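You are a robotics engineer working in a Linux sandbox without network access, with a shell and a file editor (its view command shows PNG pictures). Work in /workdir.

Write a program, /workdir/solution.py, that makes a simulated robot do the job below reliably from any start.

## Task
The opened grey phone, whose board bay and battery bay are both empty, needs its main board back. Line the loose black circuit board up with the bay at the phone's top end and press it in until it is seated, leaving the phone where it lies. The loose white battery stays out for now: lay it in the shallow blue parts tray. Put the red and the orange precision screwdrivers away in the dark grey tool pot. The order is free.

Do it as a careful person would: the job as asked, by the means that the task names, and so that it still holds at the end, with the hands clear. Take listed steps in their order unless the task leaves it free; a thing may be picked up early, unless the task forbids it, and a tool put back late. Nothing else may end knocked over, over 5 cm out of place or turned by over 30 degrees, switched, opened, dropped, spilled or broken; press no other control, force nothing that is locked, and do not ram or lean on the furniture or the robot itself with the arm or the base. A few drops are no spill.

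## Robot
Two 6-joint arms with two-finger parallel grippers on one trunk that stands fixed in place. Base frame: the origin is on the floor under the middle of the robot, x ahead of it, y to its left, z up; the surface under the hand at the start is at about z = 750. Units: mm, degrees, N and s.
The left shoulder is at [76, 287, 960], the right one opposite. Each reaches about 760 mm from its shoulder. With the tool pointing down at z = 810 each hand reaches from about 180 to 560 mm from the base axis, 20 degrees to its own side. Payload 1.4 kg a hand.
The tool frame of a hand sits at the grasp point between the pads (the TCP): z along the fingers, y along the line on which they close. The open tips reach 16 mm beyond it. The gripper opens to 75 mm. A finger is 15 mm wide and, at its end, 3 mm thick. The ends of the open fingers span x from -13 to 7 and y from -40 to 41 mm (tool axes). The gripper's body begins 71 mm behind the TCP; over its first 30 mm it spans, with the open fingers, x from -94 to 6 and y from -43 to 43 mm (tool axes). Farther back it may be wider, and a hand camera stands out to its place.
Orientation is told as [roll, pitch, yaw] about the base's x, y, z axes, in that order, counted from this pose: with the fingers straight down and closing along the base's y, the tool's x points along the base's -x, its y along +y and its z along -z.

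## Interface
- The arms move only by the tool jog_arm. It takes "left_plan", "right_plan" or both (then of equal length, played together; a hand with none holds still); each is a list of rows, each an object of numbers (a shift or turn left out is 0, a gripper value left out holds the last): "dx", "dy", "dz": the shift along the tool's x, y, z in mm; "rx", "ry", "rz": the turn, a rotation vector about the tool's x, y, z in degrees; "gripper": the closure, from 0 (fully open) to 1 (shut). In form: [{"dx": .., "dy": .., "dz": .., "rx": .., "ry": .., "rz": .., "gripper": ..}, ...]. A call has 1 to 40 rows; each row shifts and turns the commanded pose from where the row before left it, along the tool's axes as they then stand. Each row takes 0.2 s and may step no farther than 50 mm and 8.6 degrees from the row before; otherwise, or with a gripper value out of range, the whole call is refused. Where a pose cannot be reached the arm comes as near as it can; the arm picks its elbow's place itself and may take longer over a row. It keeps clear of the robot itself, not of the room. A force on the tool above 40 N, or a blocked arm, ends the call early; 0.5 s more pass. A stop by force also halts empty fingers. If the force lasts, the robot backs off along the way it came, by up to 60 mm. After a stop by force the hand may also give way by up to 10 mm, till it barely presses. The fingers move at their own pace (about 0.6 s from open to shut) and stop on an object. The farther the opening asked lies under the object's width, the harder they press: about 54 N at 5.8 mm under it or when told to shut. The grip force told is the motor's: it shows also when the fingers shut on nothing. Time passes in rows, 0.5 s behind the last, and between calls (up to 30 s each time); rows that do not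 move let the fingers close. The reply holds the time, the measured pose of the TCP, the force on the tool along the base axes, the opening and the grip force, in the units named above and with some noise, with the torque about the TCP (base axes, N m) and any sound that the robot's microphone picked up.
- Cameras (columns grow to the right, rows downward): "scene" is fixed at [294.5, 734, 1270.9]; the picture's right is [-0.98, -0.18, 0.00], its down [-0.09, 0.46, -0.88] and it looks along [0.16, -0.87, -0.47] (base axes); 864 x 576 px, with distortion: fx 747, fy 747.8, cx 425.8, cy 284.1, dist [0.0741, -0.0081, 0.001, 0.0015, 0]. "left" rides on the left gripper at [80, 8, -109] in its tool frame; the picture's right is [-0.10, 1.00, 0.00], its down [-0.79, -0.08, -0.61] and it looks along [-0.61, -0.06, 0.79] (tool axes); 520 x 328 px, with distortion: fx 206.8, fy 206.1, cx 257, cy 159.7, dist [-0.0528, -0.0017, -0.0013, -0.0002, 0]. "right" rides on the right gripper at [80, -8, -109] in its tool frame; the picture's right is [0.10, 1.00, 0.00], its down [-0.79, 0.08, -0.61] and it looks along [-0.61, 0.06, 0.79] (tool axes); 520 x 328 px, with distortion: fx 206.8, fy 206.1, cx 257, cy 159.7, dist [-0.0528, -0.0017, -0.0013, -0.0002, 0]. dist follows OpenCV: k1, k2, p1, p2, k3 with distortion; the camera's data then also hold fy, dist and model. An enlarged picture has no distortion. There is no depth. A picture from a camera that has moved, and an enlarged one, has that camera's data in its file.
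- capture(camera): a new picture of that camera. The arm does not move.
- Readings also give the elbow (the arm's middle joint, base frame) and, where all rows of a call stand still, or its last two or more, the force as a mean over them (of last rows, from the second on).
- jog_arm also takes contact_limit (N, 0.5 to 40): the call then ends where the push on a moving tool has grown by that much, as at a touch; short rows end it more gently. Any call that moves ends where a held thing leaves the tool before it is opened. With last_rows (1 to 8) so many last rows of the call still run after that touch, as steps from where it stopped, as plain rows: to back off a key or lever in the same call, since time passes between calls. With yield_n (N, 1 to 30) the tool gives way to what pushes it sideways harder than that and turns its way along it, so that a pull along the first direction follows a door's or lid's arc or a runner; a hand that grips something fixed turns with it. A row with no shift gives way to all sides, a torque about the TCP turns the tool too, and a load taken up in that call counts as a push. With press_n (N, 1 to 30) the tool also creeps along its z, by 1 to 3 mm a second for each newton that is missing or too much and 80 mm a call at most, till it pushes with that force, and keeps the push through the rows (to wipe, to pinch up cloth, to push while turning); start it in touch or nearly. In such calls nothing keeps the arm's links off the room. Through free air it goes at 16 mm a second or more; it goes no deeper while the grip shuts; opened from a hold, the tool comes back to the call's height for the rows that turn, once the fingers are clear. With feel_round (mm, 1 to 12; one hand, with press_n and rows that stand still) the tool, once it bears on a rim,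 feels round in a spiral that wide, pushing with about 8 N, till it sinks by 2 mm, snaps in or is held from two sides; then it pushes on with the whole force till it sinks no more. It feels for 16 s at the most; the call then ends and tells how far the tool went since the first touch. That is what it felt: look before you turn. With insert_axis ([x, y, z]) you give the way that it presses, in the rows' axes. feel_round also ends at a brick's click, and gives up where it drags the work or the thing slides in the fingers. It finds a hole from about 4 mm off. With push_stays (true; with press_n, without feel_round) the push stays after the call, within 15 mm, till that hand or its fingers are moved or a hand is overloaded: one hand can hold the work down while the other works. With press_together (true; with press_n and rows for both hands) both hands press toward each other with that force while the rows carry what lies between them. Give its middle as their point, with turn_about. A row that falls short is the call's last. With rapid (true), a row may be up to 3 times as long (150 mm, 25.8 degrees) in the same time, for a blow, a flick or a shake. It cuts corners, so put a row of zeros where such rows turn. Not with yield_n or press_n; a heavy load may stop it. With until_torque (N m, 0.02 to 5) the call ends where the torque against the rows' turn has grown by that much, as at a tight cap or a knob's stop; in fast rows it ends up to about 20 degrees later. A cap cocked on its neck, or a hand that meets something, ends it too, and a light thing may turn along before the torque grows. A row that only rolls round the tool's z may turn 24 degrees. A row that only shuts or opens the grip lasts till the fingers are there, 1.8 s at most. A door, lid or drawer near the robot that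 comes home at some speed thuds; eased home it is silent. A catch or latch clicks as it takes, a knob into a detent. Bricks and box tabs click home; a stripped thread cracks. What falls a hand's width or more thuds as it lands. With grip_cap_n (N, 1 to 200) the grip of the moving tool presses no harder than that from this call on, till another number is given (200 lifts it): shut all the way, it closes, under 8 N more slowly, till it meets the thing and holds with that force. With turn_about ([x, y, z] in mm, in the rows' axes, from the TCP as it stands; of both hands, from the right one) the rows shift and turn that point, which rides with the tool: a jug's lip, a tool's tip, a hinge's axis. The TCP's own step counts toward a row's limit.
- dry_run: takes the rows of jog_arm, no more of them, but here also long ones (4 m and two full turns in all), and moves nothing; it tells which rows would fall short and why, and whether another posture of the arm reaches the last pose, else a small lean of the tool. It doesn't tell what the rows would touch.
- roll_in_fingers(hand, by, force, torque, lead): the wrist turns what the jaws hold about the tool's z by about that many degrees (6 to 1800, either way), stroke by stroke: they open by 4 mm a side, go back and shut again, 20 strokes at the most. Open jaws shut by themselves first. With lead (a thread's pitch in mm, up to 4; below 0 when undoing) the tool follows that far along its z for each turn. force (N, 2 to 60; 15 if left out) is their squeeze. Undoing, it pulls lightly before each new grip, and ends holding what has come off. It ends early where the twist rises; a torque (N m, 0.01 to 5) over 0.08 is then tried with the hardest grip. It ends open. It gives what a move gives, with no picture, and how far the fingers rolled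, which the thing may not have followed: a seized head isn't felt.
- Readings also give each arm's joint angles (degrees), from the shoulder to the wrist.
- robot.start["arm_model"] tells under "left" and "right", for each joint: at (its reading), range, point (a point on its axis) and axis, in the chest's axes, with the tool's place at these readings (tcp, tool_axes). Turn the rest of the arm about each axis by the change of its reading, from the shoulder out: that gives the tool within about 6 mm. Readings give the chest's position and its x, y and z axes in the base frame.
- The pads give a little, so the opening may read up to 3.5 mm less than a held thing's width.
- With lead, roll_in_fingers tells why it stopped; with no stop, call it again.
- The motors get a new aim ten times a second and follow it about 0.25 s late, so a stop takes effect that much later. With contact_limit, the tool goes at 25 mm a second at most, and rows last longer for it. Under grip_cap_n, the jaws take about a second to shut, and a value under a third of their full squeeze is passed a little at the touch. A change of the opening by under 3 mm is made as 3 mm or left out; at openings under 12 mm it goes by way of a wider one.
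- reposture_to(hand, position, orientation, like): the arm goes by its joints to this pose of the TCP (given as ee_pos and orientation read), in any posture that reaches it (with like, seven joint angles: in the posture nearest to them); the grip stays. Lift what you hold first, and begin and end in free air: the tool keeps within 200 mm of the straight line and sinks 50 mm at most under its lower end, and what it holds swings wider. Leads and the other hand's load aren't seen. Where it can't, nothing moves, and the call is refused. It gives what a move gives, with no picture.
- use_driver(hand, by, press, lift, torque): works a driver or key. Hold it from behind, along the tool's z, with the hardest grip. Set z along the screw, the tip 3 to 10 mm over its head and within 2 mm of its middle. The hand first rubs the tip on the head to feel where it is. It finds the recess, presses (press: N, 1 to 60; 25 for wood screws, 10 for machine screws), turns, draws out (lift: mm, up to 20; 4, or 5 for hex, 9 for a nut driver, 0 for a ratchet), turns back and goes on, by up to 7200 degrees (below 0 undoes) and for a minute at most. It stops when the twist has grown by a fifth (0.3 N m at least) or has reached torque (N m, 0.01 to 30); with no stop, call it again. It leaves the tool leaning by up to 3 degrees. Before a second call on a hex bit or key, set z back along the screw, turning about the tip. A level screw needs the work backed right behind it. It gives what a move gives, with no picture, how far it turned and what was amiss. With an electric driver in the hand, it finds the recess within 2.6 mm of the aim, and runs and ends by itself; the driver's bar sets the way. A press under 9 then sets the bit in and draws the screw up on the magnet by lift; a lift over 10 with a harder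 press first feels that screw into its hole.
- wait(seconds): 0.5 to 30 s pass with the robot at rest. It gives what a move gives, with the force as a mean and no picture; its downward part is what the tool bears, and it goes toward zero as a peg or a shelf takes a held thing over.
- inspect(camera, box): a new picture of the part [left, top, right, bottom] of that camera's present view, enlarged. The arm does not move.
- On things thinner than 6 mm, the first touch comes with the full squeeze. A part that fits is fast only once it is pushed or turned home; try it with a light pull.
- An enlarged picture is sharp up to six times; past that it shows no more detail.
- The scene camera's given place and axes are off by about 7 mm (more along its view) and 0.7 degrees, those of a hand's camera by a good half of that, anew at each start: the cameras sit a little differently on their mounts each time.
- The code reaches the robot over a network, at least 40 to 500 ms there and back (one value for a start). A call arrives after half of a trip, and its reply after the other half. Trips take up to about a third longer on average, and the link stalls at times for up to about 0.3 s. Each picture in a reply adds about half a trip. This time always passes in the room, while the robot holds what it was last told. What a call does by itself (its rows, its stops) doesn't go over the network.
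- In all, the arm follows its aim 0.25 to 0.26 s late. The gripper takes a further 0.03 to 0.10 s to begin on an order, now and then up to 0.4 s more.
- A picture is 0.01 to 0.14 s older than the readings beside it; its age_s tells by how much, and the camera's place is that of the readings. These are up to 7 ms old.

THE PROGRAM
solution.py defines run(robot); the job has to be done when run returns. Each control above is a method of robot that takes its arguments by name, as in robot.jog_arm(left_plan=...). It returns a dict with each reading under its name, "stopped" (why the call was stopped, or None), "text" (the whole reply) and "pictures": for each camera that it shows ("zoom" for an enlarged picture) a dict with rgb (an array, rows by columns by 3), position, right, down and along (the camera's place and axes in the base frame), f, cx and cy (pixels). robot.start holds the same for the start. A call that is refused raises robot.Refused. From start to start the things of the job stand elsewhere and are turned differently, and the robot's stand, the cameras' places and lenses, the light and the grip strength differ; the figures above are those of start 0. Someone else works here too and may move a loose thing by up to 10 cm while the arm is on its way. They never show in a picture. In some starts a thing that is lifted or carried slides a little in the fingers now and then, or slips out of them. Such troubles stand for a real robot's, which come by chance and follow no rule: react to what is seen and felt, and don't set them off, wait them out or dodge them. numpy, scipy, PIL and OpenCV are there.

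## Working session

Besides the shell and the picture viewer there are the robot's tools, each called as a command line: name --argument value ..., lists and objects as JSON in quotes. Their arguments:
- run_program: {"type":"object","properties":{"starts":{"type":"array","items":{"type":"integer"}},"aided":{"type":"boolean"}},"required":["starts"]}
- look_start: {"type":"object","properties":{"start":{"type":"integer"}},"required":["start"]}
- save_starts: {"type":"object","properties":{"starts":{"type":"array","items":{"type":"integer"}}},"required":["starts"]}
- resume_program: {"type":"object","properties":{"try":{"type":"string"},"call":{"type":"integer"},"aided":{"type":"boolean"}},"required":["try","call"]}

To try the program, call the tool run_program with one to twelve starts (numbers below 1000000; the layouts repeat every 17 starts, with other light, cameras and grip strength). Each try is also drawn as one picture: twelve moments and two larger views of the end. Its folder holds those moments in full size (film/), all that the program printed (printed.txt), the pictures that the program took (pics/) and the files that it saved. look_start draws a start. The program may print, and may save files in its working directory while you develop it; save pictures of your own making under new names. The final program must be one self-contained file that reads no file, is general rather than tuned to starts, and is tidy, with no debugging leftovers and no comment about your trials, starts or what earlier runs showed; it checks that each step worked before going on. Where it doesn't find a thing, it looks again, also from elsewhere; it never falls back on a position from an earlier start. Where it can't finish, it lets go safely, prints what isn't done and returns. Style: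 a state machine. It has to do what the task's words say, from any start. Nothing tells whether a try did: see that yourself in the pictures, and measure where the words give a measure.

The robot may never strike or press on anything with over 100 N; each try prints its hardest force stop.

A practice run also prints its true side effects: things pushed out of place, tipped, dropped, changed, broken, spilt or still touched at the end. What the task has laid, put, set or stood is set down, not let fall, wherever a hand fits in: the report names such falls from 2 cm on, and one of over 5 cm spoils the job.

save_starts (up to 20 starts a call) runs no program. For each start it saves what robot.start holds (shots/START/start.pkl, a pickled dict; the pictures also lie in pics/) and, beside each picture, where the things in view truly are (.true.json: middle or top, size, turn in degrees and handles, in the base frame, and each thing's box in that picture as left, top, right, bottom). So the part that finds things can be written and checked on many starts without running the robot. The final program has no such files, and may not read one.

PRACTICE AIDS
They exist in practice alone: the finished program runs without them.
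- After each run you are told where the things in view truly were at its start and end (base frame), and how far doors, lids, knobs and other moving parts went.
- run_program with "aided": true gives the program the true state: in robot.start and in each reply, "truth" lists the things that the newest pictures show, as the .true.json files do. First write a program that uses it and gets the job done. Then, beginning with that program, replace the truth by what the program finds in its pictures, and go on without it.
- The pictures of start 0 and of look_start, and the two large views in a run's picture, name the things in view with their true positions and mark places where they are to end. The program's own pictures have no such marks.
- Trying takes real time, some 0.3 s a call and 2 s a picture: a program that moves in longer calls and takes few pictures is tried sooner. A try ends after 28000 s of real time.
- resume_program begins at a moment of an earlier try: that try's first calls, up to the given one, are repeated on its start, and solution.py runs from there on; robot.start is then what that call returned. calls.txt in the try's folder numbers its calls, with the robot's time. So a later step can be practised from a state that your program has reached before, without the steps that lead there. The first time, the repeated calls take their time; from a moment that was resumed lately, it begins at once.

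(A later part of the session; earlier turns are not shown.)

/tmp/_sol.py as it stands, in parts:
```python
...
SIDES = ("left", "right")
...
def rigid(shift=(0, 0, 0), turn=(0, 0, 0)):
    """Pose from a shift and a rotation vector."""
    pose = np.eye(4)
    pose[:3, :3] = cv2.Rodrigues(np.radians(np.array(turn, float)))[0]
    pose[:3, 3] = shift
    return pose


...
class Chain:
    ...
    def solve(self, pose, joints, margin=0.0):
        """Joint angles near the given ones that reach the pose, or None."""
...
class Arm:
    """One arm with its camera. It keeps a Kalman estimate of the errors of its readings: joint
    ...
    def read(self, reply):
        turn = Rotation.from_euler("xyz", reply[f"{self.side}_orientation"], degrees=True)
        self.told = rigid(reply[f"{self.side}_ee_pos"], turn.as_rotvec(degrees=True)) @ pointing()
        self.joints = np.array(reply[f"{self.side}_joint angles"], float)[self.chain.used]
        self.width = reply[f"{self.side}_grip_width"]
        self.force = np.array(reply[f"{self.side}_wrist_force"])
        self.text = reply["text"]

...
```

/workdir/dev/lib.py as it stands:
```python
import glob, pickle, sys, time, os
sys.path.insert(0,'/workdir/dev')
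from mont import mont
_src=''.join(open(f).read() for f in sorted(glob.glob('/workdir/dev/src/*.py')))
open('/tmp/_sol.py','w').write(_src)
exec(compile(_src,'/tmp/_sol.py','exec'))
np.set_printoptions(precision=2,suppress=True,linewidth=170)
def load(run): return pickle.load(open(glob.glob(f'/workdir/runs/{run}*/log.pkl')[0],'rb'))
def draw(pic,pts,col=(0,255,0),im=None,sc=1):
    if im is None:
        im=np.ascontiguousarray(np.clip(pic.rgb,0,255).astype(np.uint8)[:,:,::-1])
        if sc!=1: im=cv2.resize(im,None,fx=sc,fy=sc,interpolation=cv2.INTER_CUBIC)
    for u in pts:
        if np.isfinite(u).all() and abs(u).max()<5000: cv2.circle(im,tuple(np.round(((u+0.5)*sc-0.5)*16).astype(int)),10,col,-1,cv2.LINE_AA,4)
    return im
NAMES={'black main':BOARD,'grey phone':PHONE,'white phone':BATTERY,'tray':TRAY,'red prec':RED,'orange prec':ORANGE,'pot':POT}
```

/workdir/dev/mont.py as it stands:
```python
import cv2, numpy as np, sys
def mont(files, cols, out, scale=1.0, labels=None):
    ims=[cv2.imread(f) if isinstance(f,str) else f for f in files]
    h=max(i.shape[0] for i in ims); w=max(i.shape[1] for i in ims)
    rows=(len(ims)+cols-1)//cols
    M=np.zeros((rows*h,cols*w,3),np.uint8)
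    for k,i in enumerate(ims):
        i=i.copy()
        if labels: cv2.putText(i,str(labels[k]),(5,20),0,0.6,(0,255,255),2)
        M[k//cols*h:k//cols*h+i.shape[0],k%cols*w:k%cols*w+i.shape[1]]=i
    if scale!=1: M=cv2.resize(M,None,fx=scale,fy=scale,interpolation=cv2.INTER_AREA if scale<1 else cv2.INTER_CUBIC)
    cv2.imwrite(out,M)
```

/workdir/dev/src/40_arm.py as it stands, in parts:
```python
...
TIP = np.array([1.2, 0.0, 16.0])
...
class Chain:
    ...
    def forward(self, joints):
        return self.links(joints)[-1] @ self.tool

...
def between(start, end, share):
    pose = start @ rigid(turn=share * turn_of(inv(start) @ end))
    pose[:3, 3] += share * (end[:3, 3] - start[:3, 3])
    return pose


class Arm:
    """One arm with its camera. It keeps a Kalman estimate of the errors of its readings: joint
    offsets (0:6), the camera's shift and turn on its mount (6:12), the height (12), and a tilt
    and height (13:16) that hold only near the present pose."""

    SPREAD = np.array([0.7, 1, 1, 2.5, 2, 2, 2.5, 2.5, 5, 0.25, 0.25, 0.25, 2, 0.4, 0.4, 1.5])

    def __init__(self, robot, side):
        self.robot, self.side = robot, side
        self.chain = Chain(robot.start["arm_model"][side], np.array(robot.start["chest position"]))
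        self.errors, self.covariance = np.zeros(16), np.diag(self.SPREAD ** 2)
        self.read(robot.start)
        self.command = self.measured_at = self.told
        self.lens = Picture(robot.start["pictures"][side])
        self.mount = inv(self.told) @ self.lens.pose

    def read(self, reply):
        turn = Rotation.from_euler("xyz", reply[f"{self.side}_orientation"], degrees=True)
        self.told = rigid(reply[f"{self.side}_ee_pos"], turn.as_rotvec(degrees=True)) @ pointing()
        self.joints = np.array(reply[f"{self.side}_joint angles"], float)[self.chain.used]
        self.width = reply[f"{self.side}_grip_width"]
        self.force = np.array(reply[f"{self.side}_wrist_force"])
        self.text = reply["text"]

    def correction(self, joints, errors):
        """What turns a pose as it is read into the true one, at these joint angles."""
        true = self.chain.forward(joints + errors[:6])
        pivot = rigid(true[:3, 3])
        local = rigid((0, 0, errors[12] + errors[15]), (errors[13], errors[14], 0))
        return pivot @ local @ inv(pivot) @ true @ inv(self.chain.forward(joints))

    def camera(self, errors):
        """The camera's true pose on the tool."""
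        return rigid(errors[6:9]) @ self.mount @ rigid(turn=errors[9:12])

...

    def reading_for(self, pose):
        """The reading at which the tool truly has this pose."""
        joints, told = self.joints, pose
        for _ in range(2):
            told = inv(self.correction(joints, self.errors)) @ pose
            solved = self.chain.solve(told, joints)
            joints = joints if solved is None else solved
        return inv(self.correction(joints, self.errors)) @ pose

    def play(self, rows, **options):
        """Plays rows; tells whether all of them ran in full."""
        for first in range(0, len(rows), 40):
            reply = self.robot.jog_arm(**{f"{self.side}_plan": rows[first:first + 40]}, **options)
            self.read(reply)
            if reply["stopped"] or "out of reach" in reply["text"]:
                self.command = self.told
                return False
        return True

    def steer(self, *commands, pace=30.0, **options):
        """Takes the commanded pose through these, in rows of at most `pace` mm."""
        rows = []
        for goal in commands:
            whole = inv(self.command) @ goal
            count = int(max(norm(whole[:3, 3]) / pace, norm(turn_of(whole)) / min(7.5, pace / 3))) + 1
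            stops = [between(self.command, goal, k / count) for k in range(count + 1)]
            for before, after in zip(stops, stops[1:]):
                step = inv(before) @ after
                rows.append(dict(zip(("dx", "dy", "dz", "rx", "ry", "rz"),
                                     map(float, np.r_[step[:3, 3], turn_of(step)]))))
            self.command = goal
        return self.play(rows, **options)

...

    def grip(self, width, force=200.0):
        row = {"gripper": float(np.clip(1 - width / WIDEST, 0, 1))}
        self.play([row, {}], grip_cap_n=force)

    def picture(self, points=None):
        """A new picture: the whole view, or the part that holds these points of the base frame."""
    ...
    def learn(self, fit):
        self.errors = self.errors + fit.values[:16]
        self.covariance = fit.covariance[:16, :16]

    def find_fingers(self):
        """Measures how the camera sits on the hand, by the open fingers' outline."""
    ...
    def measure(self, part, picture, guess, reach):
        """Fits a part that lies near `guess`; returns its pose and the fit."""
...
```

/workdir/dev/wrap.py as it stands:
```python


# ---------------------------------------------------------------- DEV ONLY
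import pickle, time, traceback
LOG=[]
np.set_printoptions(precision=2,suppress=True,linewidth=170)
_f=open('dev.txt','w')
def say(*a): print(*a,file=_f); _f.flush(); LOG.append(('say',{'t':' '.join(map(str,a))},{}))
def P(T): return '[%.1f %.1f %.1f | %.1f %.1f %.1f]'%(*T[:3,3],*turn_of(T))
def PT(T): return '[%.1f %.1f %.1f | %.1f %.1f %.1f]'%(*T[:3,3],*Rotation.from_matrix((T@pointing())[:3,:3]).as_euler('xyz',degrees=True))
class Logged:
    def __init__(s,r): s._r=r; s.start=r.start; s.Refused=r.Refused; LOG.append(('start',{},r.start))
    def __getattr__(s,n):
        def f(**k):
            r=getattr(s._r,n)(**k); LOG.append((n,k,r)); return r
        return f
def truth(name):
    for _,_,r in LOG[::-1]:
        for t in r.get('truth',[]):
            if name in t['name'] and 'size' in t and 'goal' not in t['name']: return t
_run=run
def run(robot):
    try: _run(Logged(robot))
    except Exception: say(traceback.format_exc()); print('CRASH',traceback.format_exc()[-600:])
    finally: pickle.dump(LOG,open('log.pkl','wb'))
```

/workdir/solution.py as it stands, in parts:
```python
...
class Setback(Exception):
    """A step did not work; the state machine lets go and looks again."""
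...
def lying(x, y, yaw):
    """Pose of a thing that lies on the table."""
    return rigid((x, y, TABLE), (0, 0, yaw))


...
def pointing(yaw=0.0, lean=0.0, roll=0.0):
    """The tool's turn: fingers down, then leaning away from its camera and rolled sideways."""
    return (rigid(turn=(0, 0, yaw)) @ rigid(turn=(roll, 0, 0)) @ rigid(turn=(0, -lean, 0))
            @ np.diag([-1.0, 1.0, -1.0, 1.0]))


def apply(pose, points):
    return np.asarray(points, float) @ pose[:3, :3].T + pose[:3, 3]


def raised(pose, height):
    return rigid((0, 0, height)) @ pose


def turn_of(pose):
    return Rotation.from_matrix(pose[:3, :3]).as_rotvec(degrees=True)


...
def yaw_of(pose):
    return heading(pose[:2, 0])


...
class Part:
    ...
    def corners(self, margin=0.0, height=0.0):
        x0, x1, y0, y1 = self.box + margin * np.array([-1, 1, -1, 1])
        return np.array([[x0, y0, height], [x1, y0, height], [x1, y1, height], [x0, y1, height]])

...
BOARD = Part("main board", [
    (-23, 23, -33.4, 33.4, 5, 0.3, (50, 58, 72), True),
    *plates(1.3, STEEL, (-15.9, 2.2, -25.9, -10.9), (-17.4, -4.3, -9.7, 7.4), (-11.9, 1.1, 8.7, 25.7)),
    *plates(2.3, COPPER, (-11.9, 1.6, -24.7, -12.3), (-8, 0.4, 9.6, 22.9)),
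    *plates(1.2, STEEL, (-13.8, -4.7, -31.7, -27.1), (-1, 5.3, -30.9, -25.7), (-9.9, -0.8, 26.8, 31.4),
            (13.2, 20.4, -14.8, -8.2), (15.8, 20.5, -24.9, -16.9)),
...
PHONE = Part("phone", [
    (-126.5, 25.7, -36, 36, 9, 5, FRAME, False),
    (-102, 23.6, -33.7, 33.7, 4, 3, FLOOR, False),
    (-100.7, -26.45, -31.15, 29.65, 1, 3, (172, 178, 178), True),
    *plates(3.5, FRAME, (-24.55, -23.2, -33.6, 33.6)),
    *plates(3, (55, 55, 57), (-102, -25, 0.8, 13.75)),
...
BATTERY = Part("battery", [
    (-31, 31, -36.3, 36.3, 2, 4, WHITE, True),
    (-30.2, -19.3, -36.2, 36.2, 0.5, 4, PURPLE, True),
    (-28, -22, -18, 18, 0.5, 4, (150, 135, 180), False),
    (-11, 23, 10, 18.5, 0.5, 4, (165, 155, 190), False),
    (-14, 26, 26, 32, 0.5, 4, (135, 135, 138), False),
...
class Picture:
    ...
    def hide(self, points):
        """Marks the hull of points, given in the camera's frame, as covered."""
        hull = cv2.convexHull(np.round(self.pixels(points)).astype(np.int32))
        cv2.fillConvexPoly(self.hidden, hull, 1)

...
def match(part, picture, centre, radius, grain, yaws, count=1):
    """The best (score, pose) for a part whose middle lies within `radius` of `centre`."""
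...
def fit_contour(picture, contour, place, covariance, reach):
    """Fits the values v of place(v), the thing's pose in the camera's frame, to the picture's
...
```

View /workdir/view/a.png

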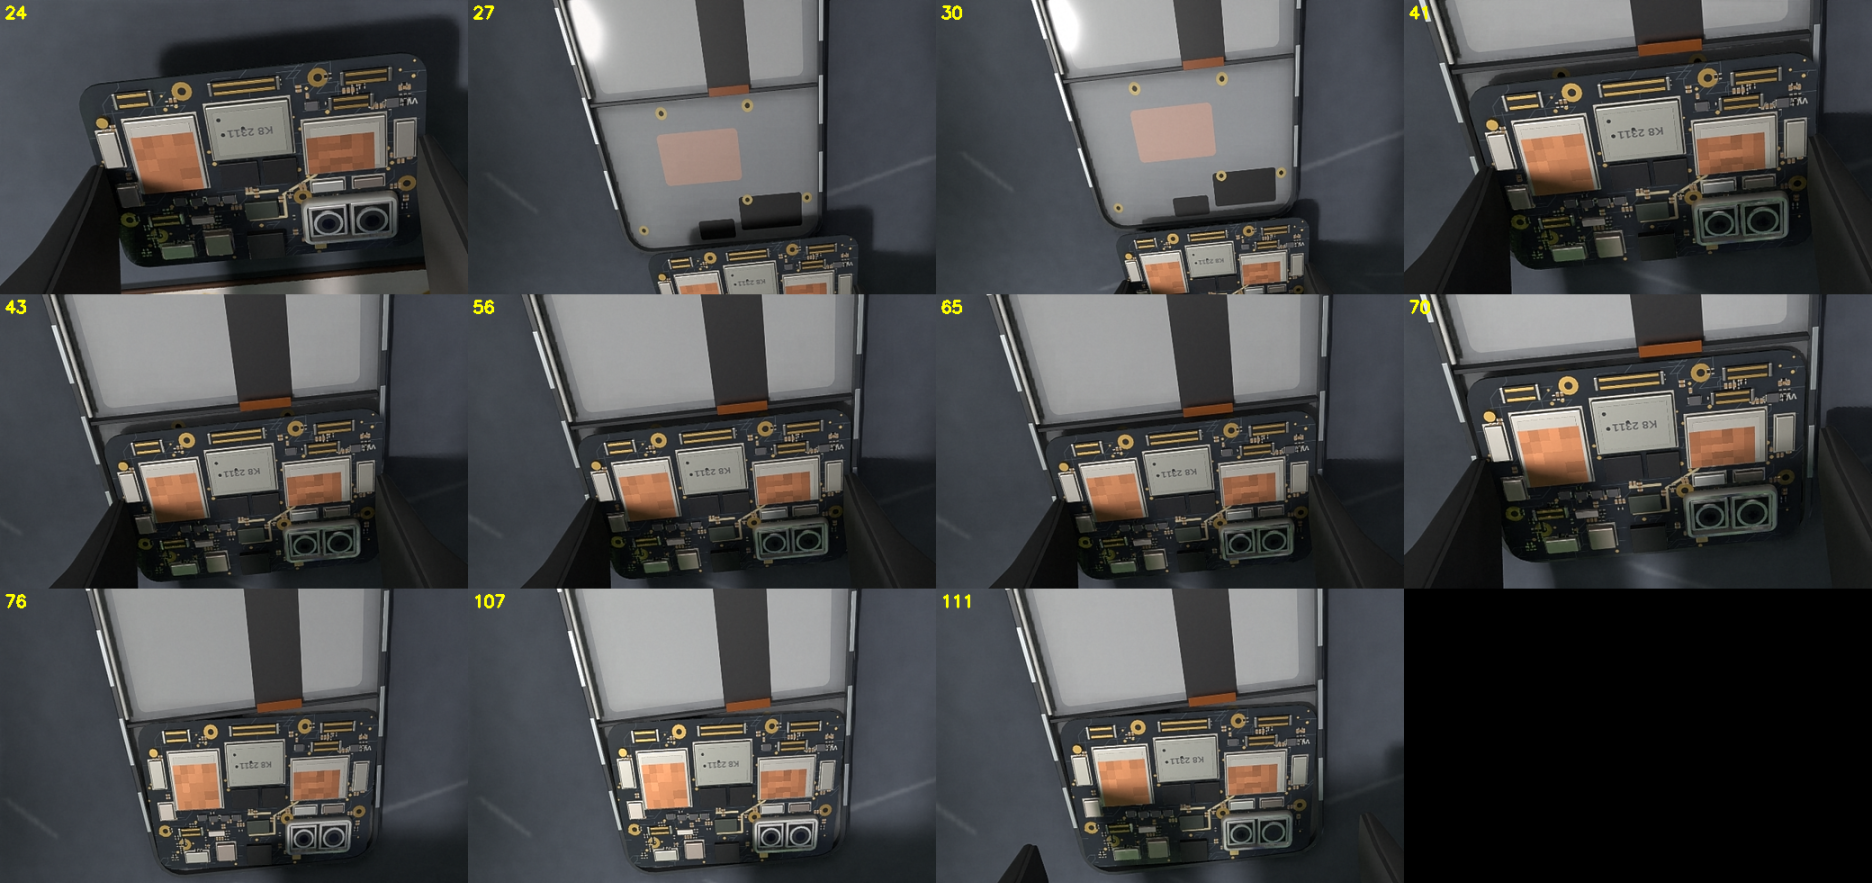

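```bash
cd /workdir && sed -n 7,16p runs/009_start26/dev.txt | cut -c1-130; cat > dev/lag.py <<'EOF'
from lib import *
class R: pass
def lags(run):
    L=load(run); r=R(); r.start=L[0][2]; A={h:Arm(r,h) for h in SIDES}; out=[]
    for i,(n,k,rep) in enumerate(L):
        if n!='jog_arm': continue
        for h,a in A.items():
            if h+'_plan' not in k: continue
            q0=a.joints; cm=[a.command]
            for row in k[h+'_plan']: cm.append(cm[-1]@rigid([row.get(x,0) for x in('dx','dy','dz')],[row.get(x,0) for x in('rx','ry','rz')]))
            a.command=cm[-1]; a.read(rep)
            if rep['stopped'] or 'out of reach' in rep['text']: a.command=a.told; continue
            q=a.chain.solve(a.told,a.joints); qc=a.chain.solve(a.command,a.joints); qp=a.chain.solve(cm[max(0,len(cm)-3)],a.joints)
            if q is None or qc is None or qp is None: continue
            out.append((i,h,q,qc-q,q-q0,qc-qp))
    return out
if __name__=='__main__':
  for run in ['007_start17','007_start19','007_start25','007_start26','007_start30']:
    O=lags(run)
    for h in SIDES:
        s=''
        for j in range(6):
            for sg in(1,-1):
                v=[o[3][j] for o in O if o[1]==h and o[4][j]*sg>3 and o[5][j]*sg>1.5]
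                s+='%5.2f±%.2f '%(np.mean(v),np.std(v)) if v else '           '
            s+='|'
        print(run[-2:],h[0],s)
  for o in lags('009_start17')[8:36]: print(o[0],'lag',o[3],'moved',o[4])
EOF
python3 dev/lag.py
```

```text
19  main board 0.94 1.00 [424.4 69.1 750.0 | 0.0 0.0 1.8] [0.38 0.38 1.35 0.18 0.1  0.23]
down [0.4 0.0 0.7 | 0.1 0.3 -0.1] [-4.5  1.4  6.5]
held 0.90 [0.8 0.2 15.5 | -0.2 -0.5 0.2]
27  phone 0.99 0.69 [287.7 -74.7 750.0 | 0.0 0.0 1.8] [0.37 0.34 1.16 0.21 0.17 0.2 ]
30  phone 0.99 0.67 [289.1 -74.6 750.0 | 0.0 0.0 1.9] [0.35 0.34 1.13 0.17 0.18 0.2 ]
   settle [-0.4 1.2 2.1 | -0.2 -0.1 -0.3] [53.3 53.2 74.8 52.3 85.8 55.7]
   settle [2.8 2.8 1.1 | -0.8 0.3 -0.1] [53.6 53.2 74.6 53.2 85.8 55.7]
   settle [2.5 1.9 0.5 | -0.6 0.2 -0.1] [53.6 53.2 74.5 53.2 85.8 55.7]
   settle [-0.3 -2.7 -3.6 | 0.4 0.2 0.2] [53.4 53.2 73.5 53.3 85.2 55.4]
held 0.90 [0.7 0.2 14.8 | -0.0 0.4 0.3]
17 l  0.20±0.12 -0.01±0.11 | 0.85±0.22 -0.76±0.21 | 0.55±0.21 -0.27±0.55 |-0.02±0.29 -0.45±0.28 | 0.25±0.14 -0.26±0.01 | 0.40±0.12 -0.14±0.20 |
17 r  0.11±0.11 -0.29±0.17 | 0.67±0.20 -0.69±0.24 | 0.34±0.19 -0.57±0.30 | 0.23±0.28 -0.21±0.25 | 0.28±0.01 -0.58±0.29 | 0.34±0.12 -0.32±0.16 |
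19 l  0.32±0.16 -0.15±0.08 | 0.83±0.26 -0.58±0.24 | 0.33±0.24 -0.49±0.44 | 0.25±0.23 -0.41±0.29 | 0.39±0.10 -0.45±0.10 | 0.47±0.10 -0.23±0.10 |
19 r  0.20±0.08 -0.23±0.14 | 0.89±0.38 -0.59±0.23 |-0.10±0.38 -1.10±0.70 | 0.77±0.43  0.08±0.25 | 0.37±0.07 -0.37±0.15 | 0.33±0.10 -0.28±0.20 |
25 l  0.04±0.19 -0.25±0.17 | 0.93±0.63 -0.69±0.29 | 0.28±0.44 -1.01±1.11 | 0.39±0.53 -0.56±0.40 | 0.33±0.16 -0.37±0.08 | 0.27±0.24 -0.43±0.19 |
25 r -0.04±0.19 -0.10±0.51 | 0.73±0.13 -0.45±0.19 |-0.04±0.27 -0.61±0.26 | 0.35±0.25 -0.19±0.38 | 0.36±0.25 -0.77±0.12 | 0.15±0.25 -0.43±0.46 |
26 l  0.14±0.20 -0.09±0.38 | 0.77±0.18 -0.45±0.49 | 0.54±0.60 -0.50±0.51 | 0.36±0.47 -0.31±0.46 | 0.36±0.13 -0.30±0.09 | 0.44±0.20 -0.36±0.35 |
26 r  0.06±0.17 -0.01±0.30 | 0.68±0.14 -0.57±0.14 | 0.42±0.18 -0.69±0.38 | 0.46±0.35 -0.13±0.18 | 0.28±0.06 -0.28±0.07 | 0.25±0.17 -0.10±0.25 |
30 l  0.08±0.13 -0.04±0.27 | 0.72±0.21 -0.75±0.24 | 0.08±0.90 -0.30±0.37 |-0.05±0.42 -0.46±0.24 | 0.38±0.20 -0.30±0.04 | 0.32±0.17 -0.21±0.34 |
30 r  0.17±0.04 -0.23±0.18 | 0.73±0.28 -0.65±0.40 | 0.18±0.49 -0.72±0.44 | 0.53±0.34 -0.34±0.30 | 0.18±0.08 -0.27±0.08 | 0.35±0.16 -0.34±0.09 |
18 lag [ 0.12  1.57  0.23 -1.62  0.07 -0.36] moved [ 0.05  0.73  0.18 -1.   -0.07 -0.04]
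22 lag [ 0.17  1.52  0.3  -1.44  0.3  -0.11] moved [-0.09 -0.02  0.11 -0.28 -0.21 -0.29]
23 lag [ 0.23 -0.83 -1.09  0.73  0.37 -0.04] moved [-0.05 -1.75 -2.3   5.64 -0.07 -0.07]
26 lag [ 0.32 -0.26 -0.97  0.45 -0.04  0.73] moved [19.13 -4.3   7.28 -3.68 -0.22 21.03]
29 lag [ 0.51  0.69 -0.34 -0.25 -0.07  0.11] moved [ 0.31  2.25 -2.19 -1.   -0.12 -0.89]
32 lag [ 0.38 -0.77  0.74 -0.3  -0.01  0.19] moved [ 3.44 -5.77 13.86 -7.72 -0.08  2.94]
33 lag [ 0.44 -1.02  0.64 -0.44  0.05  0.41] moved [ 0.19 -0.35  0.78 -0.24 -0.04 -0.12]
35 lag [ 0.29 -0.97  0.22 -0.22 -0.02  0.45] moved [ 0.24 -0.31  0.45 -0.33  0.09  0.15]
37 lag [ 0.2  -1.05  0.   -0.28 -0.08  0.53] moved [-0.06 -0.06 -0.05  0.16 -0.01 -0.06]
39 lag [ 0.11 -0.84 -0.42  0.17 -0.12  0.31] moved [-0.07 -0.33  0.24 -0.42 -0.03  0.23]
46 lag [ 0.18 -0.09 -0.36  0.08 -0.24  0.07] moved [ 0.04  0.07 -1.04  0.85 -0.1  -0.06]
48 lag [ 0.24  0.64 -0.54  0.56 -0.15  0.01] moved [-0.05 -0.   -0.02 -0.35 -0.21 -0.25]
50 lag [ 0.12  0.56 -0.47  0.33 -0.19 -0.16] moved [ 0.13  0.81 -0.27  0.69  0.07  0.03]
52 lag [ 0.06  0.64 -0.38  0.16 -0.22 -0.3 ] moved [-0.08 -0.08  0.06  0.05  0.07  0.01]
54 lag [ 0.03  0.72 -0.36  0.06 -0.24 -0.4 ] moved [-0.03  0.02  0.1  -0.    0.07 -0.03]
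59 lag [ 0.09  0.92 -0.14 -0.37 -0.24 -0.34] moved [-0.08  0.04  0.01 -0.02  0.08 -0.09]
61 lag [ 0.1   1.25 -0.04 -0.72 -0.17 -0.32] moved [ 0.    0.03  0.05 -0.02  0.01 -0.  ]
63 lag [ 0.1   1.54  0.1  -1.15 -0.17 -0.23] moved [-0.09 -0.04  0.04 -0.04  0.01 -0.2 ]
68 lag [ 0.1   1.61 -0.01 -1.04 -0.1  -0.03] moved [-0.09 -0.11  0.15 -0.05 -0.06 -0.3 ]
73 lag [ 0.13 -0.86 -1.01  0.65 -0.07  0.03] moved [-0.12 -1.06 -0.91  3.72  0.01 -0.06]
74 lag [ 0.14 -0.91 -0.32  0.09  0.   -0.05] moved [-0.04 -0.01 -0.59  0.49 -0.07  0.02]
75 lag [-0.31  0.74  0.06  0.11  0.26 -0.39] moved [-1.16  0.62 -5.11  1.32  0.47 -0.46]
78 lag [ 0.29 -0.5   0.29 -0.1   0.32  0.22] moved [ 1.11 -0.94  7.57 -5.39  0.01  1.11]
79 lag [ 0.19 -0.79  0.28 -0.32  0.43  0.25] moved [ 0.36 -0.02  0.57 -0.32  0.15  0.06]
81 lag [ 0.2  -0.3   0.47 -0.58  0.44  0.26] moved [-0.06 -0.02  0.16 -0.54  0.04 -0.06]
83 lag [ 0.22  0.2   0.51 -0.83  0.44  0.27] moved [ 0.03 -0.11  0.29 -0.57  0.04 -0.07]
85 lag [ 0.21  0.68  0.76 -1.56  0.44  0.27] moved [-0.06  0.04 -0.02 -0.    0.04 -0.06]
87 lag [ 0.21  1.16  1.02 -2.31  0.44  0.27] moved [-0.07  0.09 -0.07 -0.    0.04 -0.06]
```

```bash
cd /workdir && python3 - <<'EOF'
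s=open('dev/src/40_arm.py').read()
a=s.index("    def reading_for"); b=s.index("    def play")
s=s[:a]+'''    def joints_for(self, pose, joints, margin=0.0):
        """The joint readings at which the tool truly has this pose, or None."""
        for _ in range(2):
            joints = self.chain.solve(inv(self.correction(joints, self.errors)) @ pose, joints, margin)
            if joints is None:
                return None
        return joints

'''+s[b:]
a=s.index("    def steer"); b=s.index("    def grip")
s=s[:a]+'''    def steer(self, commands, **options):
        """Takes the commanded pose through these, a row or a few for each."""
        rows = []
        for goal in commands:
            whole = inv(self.command) @ goal
            count = int(max(norm(whole[:3, 3]) / 48, norm(turn_of(whole)) / 8.4)) + 1
            stops = [between(self.command, goal, k / count) for k in range(count + 1)]
            for before, after in zip(stops, stops[1:]):
                step = inv(before) @ after
                rows.append(dict(zip(("dx", "dy", "dz", "rx", "ry", "rz"),
                                     map(float, np.r_[step[:3, 3], turn_of(step)]))))
            self.command = goal
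        return self.play(rows, **options)

    def shove(self, shift, pace=4.0, **options):
        """Shifts the commanded pose along the base's axes, as for pressing and dragging."""
        count = int(norm(shift) / pace) + 1
        return self.steer([rigid(np.multiply(shift, k / count)) @ self.command for k in range(1, count + 1)],
                          **options)

    def follow(self, path):
        """Goes through joint angles. Each joint's command leads by the lag that it showed last."""
        aims, ways = [], np.zeros(6)
        for before, after in zip([self.joints] + path, path):
            ways = np.where(np.abs(after - before) > 0.04, np.sign(after - before), ways)
            aims.append(after + self.lag.mean(0) + ways * (self.lag[1] - self.lag[0]) / 2)
        aims = [np.clip(aim, *self.chain.range.T) for aim in aims]
        done = self.steer([self.chain.forward(aim) for aim in aims])
        for row, way in enumerate((-1, 1)):
            seen = np.clip(aims[-1] - self.joints, way * self.FRICTION - 0.7, way * self.FRICTION + 0.7)
            self.lag[row] += 0.6 * (seen - self.lag[row]) * (ways == way) * done
        return done

    def move(self, *poses, pace=30.0):
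        """Goes in straight lines through true poses, and eases into the last."""
        path, start = [self.joints], self.pose
        for goal in poses:
            whole = inv(start) @ goal
            count = int(max(norm(whole[:3, 3]) / pace, norm(turn_of(whole)) / min(7, pace / 3))) + 1
            shares = list(range(1, count)) + [count - 0.35, count - 0.1] * (goal is poses[-1]) + [count]
            for share in shares:
                path.append(self.joints_for(between(start, goal, share / count), path[-1]))
                if path[-1] is None:
                    raise Setback("a pose is out of reach")
            start = goal
        return self.follow(path[1:])

    def settle(self, pose, level=1.0, height=2.0, turn=1.0, tries=6):
        """Corrects the pose in free air till it is within these bounds; tells whether it is."""
        for attempt in range(tries + 1):
            miss = self.pose[:3, 3] - pose[:3, 3]
            if norm(miss[:2]) < level and abs(miss[2]) < height and norm(turn_of(inv(pose) @ self.pose)) < turn:
                return True
            joints = self.joints_for(pose, self.joints)
            if attempt == tries or joints is None:
                return False
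            self.follow([joints])

'''+s[b:]
s=s.replace('''        self.joints = np.array(reply[f"{self.side}_joint angles"], float)[self.chain.used]
''','''        joints = np.array(reply[f"{self.side}_joint angles"], float)[self.chain.used]
        finer = self.chain.solve(self.told, joints)
        self.joints = joints if finer is None else finer
''')
s=s.replace('''0.4, 0.4, 1.5])
''','''0.4, 0.4, 1.5])
    FRICTION = np.array([0.2, 0.8, 0.45, 0.3, 0.33, 0.33])
''')
s=s.replace('''        self.read(robot.start)
''','''        self.lag = np.outer((-1, 1), self.FRICTION)
        self.read(robot.start)
''')
open('dev/src/40_arm.py','w').write(s)
EOF
cat > dev/e8.py <<'EOF'
def run(robot):
    A={h:Arm(robot,h) for h in SIDES}; a=A['left']; b=A['right']
    no=int(__import__('os').getcwd().split('start')[-1])
    a.play([{}])
    bat=truth('white phone')['centre']
    tp={BATTERY:lying(bat[0],bat[1],0),PHONE:lying(bat[0]-148,bat[1]+119,0),BOARD:lying(bat[0]-11,bat[1]+259,0)}
    def at(p,**k): return rigid(p)@pointing(**k)
    def tr():
        t=truth('black main'); return t['centre'],t['yaw'],t['tilt'],t['foot_top_z'],truth('opened grey')['centre']
    def look(a,part,guess,tag='',cover=None):
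        pts=part.corners(10) if part is not PHONE else np.array([[x,y,3] for x in(-45,30) for y in(-42,42)])
        pic=a.picture(apply(guess,pts)); LOG[-1][1]['thing']=part.name; pic.clear=pic.hidden.copy()
        if cover is not None: pic.hide(apply(inv(pic.pose)@cover,np.vstack([BOARD.corners(0.5,-1),BOARD.corners(0.5,3)])))
        if tag!='near': guess=match(part,pic,apply(guess,[*part.middle,0])[:2],25,part.grain*0.6,yaw_of(guess)+np.arange(-9,10,3))[0][1]
        pose,f=a.measure(part,pic,guess,4)
        if f.support<0.7: say(len(LOG)-1,tag,part.name,'%.2f %.2f'%(f.support,f.shown),P(pose))
        if f.support>0.6: a.learn(f)
        pic.hidden=pic.clear; pic.pose=a.pose@a.camera(a.errors)
        return pose,pic
    def fitb(pic,g,sp=(3,3,3,3,3,3.)):
        f=fit_contour(pic,BOARD.contour,lambda v:inv(pic.pose)@g@rigid(v[:3],v[3:]),np.diag(np.array(sp)**2),4)
        return g@rigid(f.values[:3],f.values[3:]),f.support
    b.move(at((250,-300,1000))); a.move(at((300,150,1000)))
    a.find_fingers()
    def settle(pose,n,**k):
        s=''
        for i in range(n+1):
            s+=' %.1f,%.1f,%.1f'%tuple((a.pose[:3,3]-pose[:3,3]))
            if a.settle(pose,tries=1 if i<n else 0,**k): s+=' -> %.1f,%.1f,%.1f ok'%tuple((a.pose[:3,3]-pose[:3,3])); break
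        say('settle',s)
    g=tp[BOARD]
    G=lambda g,h,lean=0: g@rigid((0,0,h))@pointing(lean=lean)@rigid(-TIP)
    a.move(G(g,45)); g,_=look(a,BOARD,g)
    a.move(G(g,10),pace=10); settle(G(g,10),4); g,_=look(a,BOARD,g)
    a.move(G(g,0),pace=5); say('down',P(inv(G(g,0))@a.pose),a.force);a.shove((0,0,-8)); g,_=look(a,BOARD,g);say('down',P(inv(G(g,0))@a.pose),a.force)
    a.grip(0,15); grasp=inv(a.pose)@g
    a.move(raised(a.pose,40),pace=10)
    p=tp[PHONE]
    B=lambda p,x,h,y=0: p@rigid((x,y,h))@inv(grasp)
    a.move(B(p,30,35)); say('carry',P(inv(B(p,30,35))@a.pose)); p,pic=look(a,PHONE,p,cover=a.pose@grasp)
    a.move(B(p,0,25),pace=10); say('carry',P(inv(B(p,0,25))@a.pose))
    def both(tag,g):
        nonlocal p
        p,pic=look(a,PHONE,p,'near',g); g,s=fitb(pic,g); say(tag,len(LOG)-1,'%.2f'%s,P(inv(p)@g),tr()); return g
    grasp=inv(a.pose)@both('high',a.pose@grasp)
    a.move(B(p,0,10),pace=5); grasp=inv(a.pose)@both('low',a.pose@grasp)
    settle(B(p,0,9),15,level=0.5,height=1.2,turn=0.6); grasp=inv(a.pose)@both('aligned',a.pose@grasp)
    a.grip({0:75,1:68.5,2:75}[no%3]); g=both('released',a.pose@grasp)
    a.move(raised(a.pose,25),pace=8); g=both('lifted',g)
    def drag(point,vec,depth=14):
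        nonlocal g
        a.grip(0); top=p@rigid((*point,0)); a.move(G(top,18),pace=10); a.settle(G(top,18),tries=3); a.move(G(top,7),pace=4); a.shove((0,0,-depth)); t0=apply(a.pose,TIP); w=p[:3,:3]@np.r_[vec,0]; s=''
        for i in range(12):
            rest=w-(apply(a.pose,TIP)-t0); rest[2]=0
            if rest@w<0.3*norm(w): break
            a.shove(rest*min(1,1.5/norm(rest))); s+=' %.1f,%.1f,%.1f'%tuple(apply(inv(p)@a.pose,TIP))
        say('drag',point,vec,apply(inv(p),t0),s,a.force)
        a.move(raised(a.pose,22),pace=6); a.grip(75); a.move(G(p,30)); g=both('dragged',g)
    for k in range(4):
        e=inv(p)@g
        if e[2,3]<3.8 and norm(turn_of(e)[:2])<1.3: break
        d=-e[:2,3]/max(norm(e[:2,3]),0.01); drag(e[:2,3]+d*8,d*(norm(e[:2,3])+2))
    else: say('NOT IN'); return
    for d in((1,0),(-1,0),(0,1),(0,-1)): drag((-5,0),np.array(d)*3.5,8)
    a.grip(0); a.move(G(p,18)); a.move(G(p,7),pace=4)
    for _ in range(12):
        ok=a.shove((0,0,-10),pace=5); say('press',ok,apply(inv(p)@a.pose,TIP),a.force,[l for l in a.text.split('\n') if not l.startswith(('left','right','chest','clock'))])
        if not ok: break
    a.move(raised(a.pose,25),pace=10); a.grip(75); a.move(G(p,30)); g=both('pressed',g)
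    drag((-5,0),(0,3.5),8)
EOF
cat dev/src/*.py dev/e8.py dev/wrap.py > solution.py
```

```text
(no output)
```

run_program --starts '[17,34]' --aided true

```text
start 17: the program ran to its end; ended at 134 s after 113 calls; force stops 0; side effects: none; picture: runs/010_start17/film.png
truly, at the start (base frame, mm): red precision screwdriver middle [349.0, 206.0, 754.0], turned -90.0 degrees; grey tool pot middle [549.0, 218.0, 790.0], turned 36.0 degrees; orange precision screwdriver middle [464.0, -71.0, 755.0], turned -8.0 degrees; white phone battery middle [480.0, -149.0, 752.0], turned 0.0 degrees; blue parts tray top [320.0, -285.0, 752.0], turned -15.0 degrees; opened grey phone middle [282.0, -30.0, 753.0], turned -90.0 degrees; loudspeaker module middle [218.0, -50.0, 754.0], turned -90.0 degrees; blue parts tray middle [320.0, -285.0, 758.0], turned -11.0 degrees; blue bottle cap middle [588.0, 379.0, 1061.0], turned -50.0 degrees; large water bottle middle [588.0, 379.0, 907.0], turned -50.0 degrees; black main board middle [469.0, 110.0, 752.0], turned -90.0 degrees; short side strap middle [572.0, -359.0, 757.0]; used tissue wad middle [646.0, -101.0, 753.0]
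truly, at the end (base frame, mm): red precision screwdriver middle [349.0, 206.0, 754.0], turned -90.0 degrees; grey tool pot middle [549.0, 218.0, 790.0], turned 36.0 degrees; orange precision screwdriver middle [464.0, -71.0, 755.0], turned -8.0 degrees; white phone battery middle [480.0, -149.0, 752.0], turned 0.0 degrees; blue parts tray top [320.0, -285.0, 752.0], turned -15.0 degrees; opened grey phone middle [282.0, -30.0, 753.0], turned -90.0 degrees; black main board middle [333.0, -30.0, 756.0], turned -90.0 degrees; loudspeaker module middle [218.0, -50.0, 754.0], turned -90.0 degrees; blue parts tray middle [320.0, -285.0, 758.0], turned -11.0 degrees; used tissue wad middle [646.0, -101.0, 753.0]; green main board middle [666.0, -200.0, 755.0], turned 112.0 degrees; short side strap middle [572.0, -359.0, 757.0]; opened black phone middle [709.0, -183.0, 753.0], turned 112.0 degrees; blue pry stick middle [723.0, 115.0, 753.0], turned -120.0 degrees; black phone battery middle [719.0, -179.0, 755.0], turned 112.0 degrees; fingerprint sensor middle [743.0, -86.0, 751.0], turned -65.0 degrees

start 34: the program ran to its end; ended at 116 s after 114 calls; force stops 0; side effects: none; picture: runs/010_start34/film.png
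truly, at the start (base frame, mm): red precision screwdriver middle [349.0, 206.0, 754.0], turned -90.0 degrees; grey tool pot middle [549.0, 218.0, 790.0], turned 36.0 degrees; orange precision screwdriver middle [464.0, -71.0, 755.0], turned -8.0 degrees; white phone battery middle [480.0, -149.0, 752.0], turned 0.0 degrees; blue parts tray top [320.0, -285.0, 752.0], turned -15.0 degrees; opened grey phone middle [282.0, -30.0, 753.0], turned -90.0 degrees; blue parts tray middle [320.0, -285.0, 758.0], turned -11.0 degrees; loudspeaker module middle [218.0, -50.0, 754.0], turned -90.0 degrees; blue bottle cap middle [588.0, 379.0, 1061.0], turned -50.0 degrees; large water bottle middle [588.0, 379.0, 907.0], turned -50.0 degrees; black main board middle [469.0, 110.0, 752.0], turned -90.0 degrees; short side strap middle [572.0, -359.0, 757.0]; used tissue wad middle [646.0, -101.0, 753.0]; black head mount plate middle [574.0, -395.0, 758.0], turned -86.0 degrees
truly, at the end (base frame, mm): red precision screwdriver middle [349.0, 206.0, 754.0], turned -90.0 degrees; grey tool pot middle [549.0, 218.0, 790.0], turned 36.0 degrees; orange precision screwdriver middle [464.0, -71.0, 755.0], turned -8.0 degrees; white phone battery middle [480.0, -149.0, 752.0], turned 0.0 degrees; blue parts tray top [320.0, -285.0, 752.0], turned -15.0 degrees; opened grey phone middle [281.0, -31.0, 753.0], turned -90.0 degrees; black main board middle [348.0, -24.0, 758.0], turned -86.0 degrees; loudspeaker module middle [217.0, -51.0, 754.0], turned -90.0 degrees; blue parts tray middle [320.0, -285.0, 758.0], turned -11.0 degrees; used tissue wad middle [646.0, -101.0, 753.0]; green main board middle [666.0, -200.0, 755.0], turned 112.0 degrees; short side strap middle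 [572.0, -359.0, 757.0]; black head mount plate middle [574.0, -395.0, 758.0], turned -86.0 degrees; opened black phone middle [709.0, -183.0, 753.0], turned 112.0 degrees; blue pry stick middle [723.0, 115.0, 753.0], turned -120.0 degrees; black phone battery middle [719.0, -179.0, 755.0], turned 112.0 degrees
```

```bash
cd /workdir && cut -c1-250 runs/010_start17/dev.txt; echo;  cut -c1-250 runs/010_start34/dev.txt
```

```text
settle  0.3,-0.5,0.0 -> 0.3,-0.5,0.0 ok
down [1.5 1.4 0.8 | -0.1 0.6 0.0] [-0.4  1.6  1.5]
down [1.5 2.1 0.8 | -0.1 0.7 0.1] [1.7 1.5 4.9]
carry [0.1 0.0 0.4 | 0.0 0.1 -0.1]
carry [0.4 0.9 1.8 | -0.2 0.0 -0.3]
high 22 0.88 [-0.5 3.8 22.4 | 0.3 -0.1 0.2] ([331.0, -26.0, 773.0], -90.0, 1, [771.0, 776.0], [282.0, -30.0, 753.0])
low 25 0.86 [2.2 -1.8 12.7 | -0.0 -0.4 -0.0] ([334.0, -31.0, 764.0], -90.0, 0, [761.0, 766.0], [282.0, -30.0, 753.0])
settle  1.9,-1.7,4.3 1.8,-0.0,-0.7 -1.4,1.1,-0.6 0.7,0.5,0.9 -> 0.1,-0.3,1.0 ok
aligned 32 0.85 [-0.1 -0.8 9.3 | -0.0 -0.0 -0.2] ([332.0, -30.0, 760.0], -90.0, 0, [758.0, 762.0], [282.0, -30.0, 753.0])
released 35 0.83 [0.8 -0.3 5.7 | -0.0 -0.2 -0.0] ([332.0, -30.0, 756.0], -90.0, 0, [754.0, 759.0], [282.0, -30.0, 753.0])
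lifted 38 0.75 [0.8 -0.3 5.6 | -0.1 0.1 -0.0] ([332.0, -30.0, 756.0], -90.0, 0, [754.0, 759.0], [282.0, -30.0, 753.0])
drag [-6.62  2.73] [-2.62  1.08] [-8.39  4.05  5.98]  -9.1,3.3,6.7 -8.8,3.6,6.5 -9.6,3.0,6.5 -9.4,3.2,6.6 -8.9,3.8,6.5 -9.7,3.4,6.3 -9.8,3.5,6.3 -9.9,3.5,6.3 -9.7,3.8,6.4 -9.6,3.6,6.2 -9.6,3.8,6.2 -9.9,3.7,6.4 [ 5.2 -4.4  6.6]
dragged 63 0.74 [0.1 -0.6 5.3 | 0.1 0.3 0.3] ([332.0, -30.0, 756.0], -90.0, 0, [754.0, 759.0], [282.0, -30.0, 753.0])
drag [-1.69  7.17] [-0.6   2.56] [-2.71  5.87  6.63]  -1.9,6.5,6.7 -2.0,6.3,6.8 -2.5,5.7,7.0 -1.8,6.4,6.7 -1.7,6.7,6.8 -1.6,6.7,6.8 -1.9,6.7,6.8 -2.1,6.6,6.7 -2.2,7.0,6.4 -2.4,7.1,6.5 -2.3,7.2,6.5 -2.3,7.3,6.6 [ 4.  -4.5  6.4]
86 near phone 0.68 0.30 [333.9 -36.0 750.0 | 0.0 0.0 -2.1]
dragged 87 0.74 [-1.6 -0.4 5.6 | 0.0 0.3 0.8] ([332.0, -30.0, 756.0], -89.0, 0, [754.0, 759.0], [282.0, -30.0, 753.0])
drag [6.18 1.37] [3.59 0.8 ] [5.49 0.12 6.47]  6.0,0.3,6.5 6.0,0.5,6.4 6.2,0.6,6.4 6.7,0.5,6.4 7.1,0.6,6.5 7.3,0.8,6.5 7.6,0.8,6.5 7.7,1.0,6.5 7.9,0.9,6.3 8.0,1.0,6.3 8.0,1.0,6.4 8.1,1.0,6.4 [-5.1  3.1  7.6]
dragged 110 0.74 [-1.7 -0.3 5.7 | -0.1 0.0 0.5] ([332.0, -30.0, 756.0], -90.0, 0, [754.0, 759.0], [282.0, -30.0, 753.0])
drag [6.24 0.95] [3.65 0.56] [4.5  0.92 5.97]  5.0,1.2,6.1 5.7,1.4,6.6 5.8,1.3,6.5 6.0,1.3,6.4 6.2,1.6,6.2 6.4,1.7,6.2 6.6,1.8,6.1 6.8,1.8,6.3 6.8,1.7,6.4 6.9,1.8,6.4 7.0,1.8,6.4 7.0,1.8,6.5 [-6.1  4.2  7.9]
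dragged 132 0.77 [-1.3 -0.7 5.8 | -0.1 -0.0 -0.3] ([333.0, -30.0, 756.0], -90.0, 0, [754.0, 759.0], [282.0, -30.0, 753.0])
NOT IN

settle  -0.6,-1.4,1.7 1.3,0.6,-0.1 -1.5,-1.2,-0.8 -> -0.3,0.8,-0.8 ok
down [4.5 1.6 1.4 | -0.5 1.0 -0.0] [-4.3  2.7  1.9]
down [3.0 2.9 0.9 | -0.4 1.0 -0.1] [ 7.3 -2.9  4.4]
carry [-1.4 2.1 0.9 | -0.1 0.2 0.2]
carry [-3.8 -1.5 -2.1 | 0.1 -0.4 -0.5]
high 25 0.22 [3.7 -0.4 26.0 | -3.1 6.4 0.9] ([346.0, -22.0, 758.0], -88.0, 0, [756.0, 760.0], [282.0, -30.0, 753.0])
low 28 0.25 [0.4 0.3 11.0 | -1.8 2.5 -1.0] ([346.0, -22.0, 758.0], -88.0, 0, [756.0, 760.0], [282.0, -30.0, 753.0])
settle  1.1,0.6,1.9 0.4,-0.5,0.4 1.6,1.4,-0.3 0.2,0.6,0.1 -> 0.0,0.5,-0.1 ok
aligned 35 0.26 [-0.3 0.0 11.3 | -0.8 1.7 -0.5] ([346.0, -22.0, 759.0], -88.0, 6, [753.0, 765.0], [282.0, -30.0, 753.0])
released 38 0.17 [-4.4 2.9 17.9 | 1.1 6.7 1.2] ([347.0, -24.0, 758.0], -88.0, 0, [756.0, 760.0], [282.0, -31.0, 753.0])
lifted 41 0.20 [-5.5 2.0 18.6 | -2.8 8.4 -0.6] ([347.0, -24.0, 758.0], -88.0, 0, [756.0, 760.0], [282.0, -31.0, 753.0])
drag [ 2.02 -0.72] [ 7.39 -2.64] [ 1.5  -2.2   7.74]  1.4,-2.2,7.5 1.4,-2.3,7.5 1.7,-2.0,7.5 1.8,-2.1,7.7 2.1,-2.3,7.5 2.1,-2.3,7.5 2.3,-2.3,7.5 2.4,-2.2,7.6 2.5,-1.6,7.8 2.5,-1.7,7.9 2.5,-1.7,7.8 2.6,-1.6,7.9 [-6.6  5.8  6.6]
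dragged 63 0.22 [-6.9 4.5 19.2 | -4.3 9.6 -2.4] ([347.0, -24.0, 758.0], -88.0, 0, [756.0, 760.0], [282.0, -31.0, 753.0])
drag [-0.23  0.15] [ 8.63 -5.58] [-1.67  2.25  3.79]  -1.6,2.3,3.8 -1.6,2.2,3.8 -1.5,2.3,3.8 -1.5,2.3,3.8 -1.4,2.2,3.9 -1.3,2.1,3.8 -1.1,2.3,3.8 -1.3,1.9,4.0 -1.0,2.2,3.8 -0.8,2.1,3.8 -0.8,2.1,3.8 -0.7,1.9,3.9 [-5.   4.2  6.4]
dragged 87 0.29 [-8.3 4.4 19.6 | -4.2 5.7 -1.7] ([347.0, -24.0, 758.0], -88.0, 0, [756.0, 760.0], [283.0, -31.0, 753.0])
drag [-1.2   0.64] [10.03 -5.32] [-0.38 -0.69  3.4 ]  0.1,-0.2,3.2 -0.2,-0.6,3.5 0.2,-0.2,3.2 0.2,-0.2,3.2 0.9,0.3,3.4 0.9,0.1,3.5 1.0,0.2,3.5 1.0,0.2,3.6 1.1,0.1,3.5 1.6,0.3,3.4 1.7,0.3,3.5 1.6,0.3,3.6 [-5.9  5.2  4.3]
110 near phone 0.05 0.35 [316.4 -33.9 750.0 | 0.0 0.0 0.3]
dragged 111 0.27 [6.9 3.1 24.0 | -4.5 8.4 -5.2] ([347.0, -24.0, 758.0], -89.0, 0, [756.0, 760.0], [283.0, -31.0, 753.0])
drag [-0.4  -0.18] [-8.69 -3.97] [ 1.09 -0.84 -1.87]  0.6,-1.4,-2.2 0.0,-1.6,-1.9 -0.1,-1.8,-1.9 -0.2,-1.8,-1.9 -0.4,-2.0,-1.9 -0.3,-2.0,-1.8 -0.3,-2.1,-1.8 -0.4,-2.2,-1.7 -0.6,-2.3,-1.6 -0.7,-2.4,-1.7 -0.8,-2.5,-1.8 -1.8,-3.0,-1.7 [ 6.1 -0.5  4.4]
133 near phone 0.17 0.45 [320.2 -34.8 750.0 | 0.0 0.0 -2.5]
dragged 134 0.22 [-0.2 4.3 27.8 | -4.5 -2.8 -2.0] ([348.0, -24.0, 758.0], -86.0, 0, [756.0, 760.0], [281.0, -31.0, 753.0])
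NOT IN
```

```bash
cd /workdir && python3 - <<'EOF'
import pickle
L=pickle.load(open('runs/010_start34/log.pkl','rb'))
for i,(n,k,r) in enumerate(L[:27]):
    if n=='jog_arm' and i>10:
        t=[x for x in r.get('truth',[]) if 'black main' in x['name']]
        print(i,len(k.get('left_plan',[])),r['clock'],r['left_ee_pos'],r['left_grip_width'],r['left_finger_force'],r['stopped'],[l for l in r['text'].split('\n') if not l.startswith(('left','right','chest','clock'))],t[0]['centre'] if t else '')
    elif i>10: print(i,n,k.get('t','')[:60],[x['centre'] for x in r.get('truth',[]) if 'black main' in x['name']])
EOF
python3 - <<'EOF'
import sys; sys.path.insert(0,'/workdir/dev')
import pickle
from mont import mont
ims=[];lab=[]
for run,idx in(('34',(14,15,16,20,21,22,23,24)),('17',(37,62,131))):
    L=pickle.load(open(f'/workdir/runs/010_start{run}/log.pkl','rb'))
    for i in idx:
        if 'pictures' in L[i][2] and 'zoom' in L[i][2]['pictures']: ims.append(L[i][2]['pictures']['zoom']['rgb'][:,:,::-1].copy()); lab.append(f'{run}:{i}')
mont(ims,3,'/workdir/view/a.png',1.1,lab)
EOF
```

```text
11 say settle  -0.6,-1.4,1.7 1.3,0.6,-0.1 -1.5,-1.2,-0.8 -> -0.3,0. []
12 inspect  [[469.0, 110.0, 752.0]]
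13 4 15.7 [466.7, 111.8, 766.7] 75.0 0.1 None [] [469.0, 110.0, 752.0]
14 say down [4.5 1.6 1.4 | -0.5 1.0 -0.0] [-4.3  2.7  1.9] []
15 3 17.1 [467.0, 111.5, 766.4] 74.7 0.0 None [] [469.0, 110.0, 752.0]
16 inspect  [[469.0, 110.0, 752.0]]
17 say down [3.0 2.9 0.9 | -0.4 1.0 -0.1] [ 7.3 -2.9  4.4] []
18 2 19.3 [467.6, 110.4, 766.0] 64.2 14.4 None [] [470.0, 112.0, 752.0]
19 6 21.1 [469.6, 110.7, 805.1] 64.2 14.0 None [] [472.0, 111.0, 790.0]
20 8 23.2 [360.7, -21.6, 799.7] 64.2 14.5 None [] [364.0, -20.0, 785.0]
21 say carry [-1.4 2.1 0.9 | -0.1 0.2 0.2] []
22 inspect  [[364.0, -20.0, 785.0]]
23 6 25.0 [333.2, -29.1, 792.5] 52.8 0.1 stopped in row 5 (left hand): the held thing left the tool; the commanded pose is now the measured one ['stopped in row 5 (left hand): the held thing left the tool; the commanded pose is now the measured one'] [346.0, -22.0, 758.0]
24 say carry [-3.8 -1.5 -2.1 | 0.1 -0.4 -0.5] []
25 inspect  [[346.0, -22.0, 758.0]]
26 say high 25 0.22 [3.7 -0.4 26.0 | -3.1 6.4 0.9] ([346.0, -22.0,  []
```

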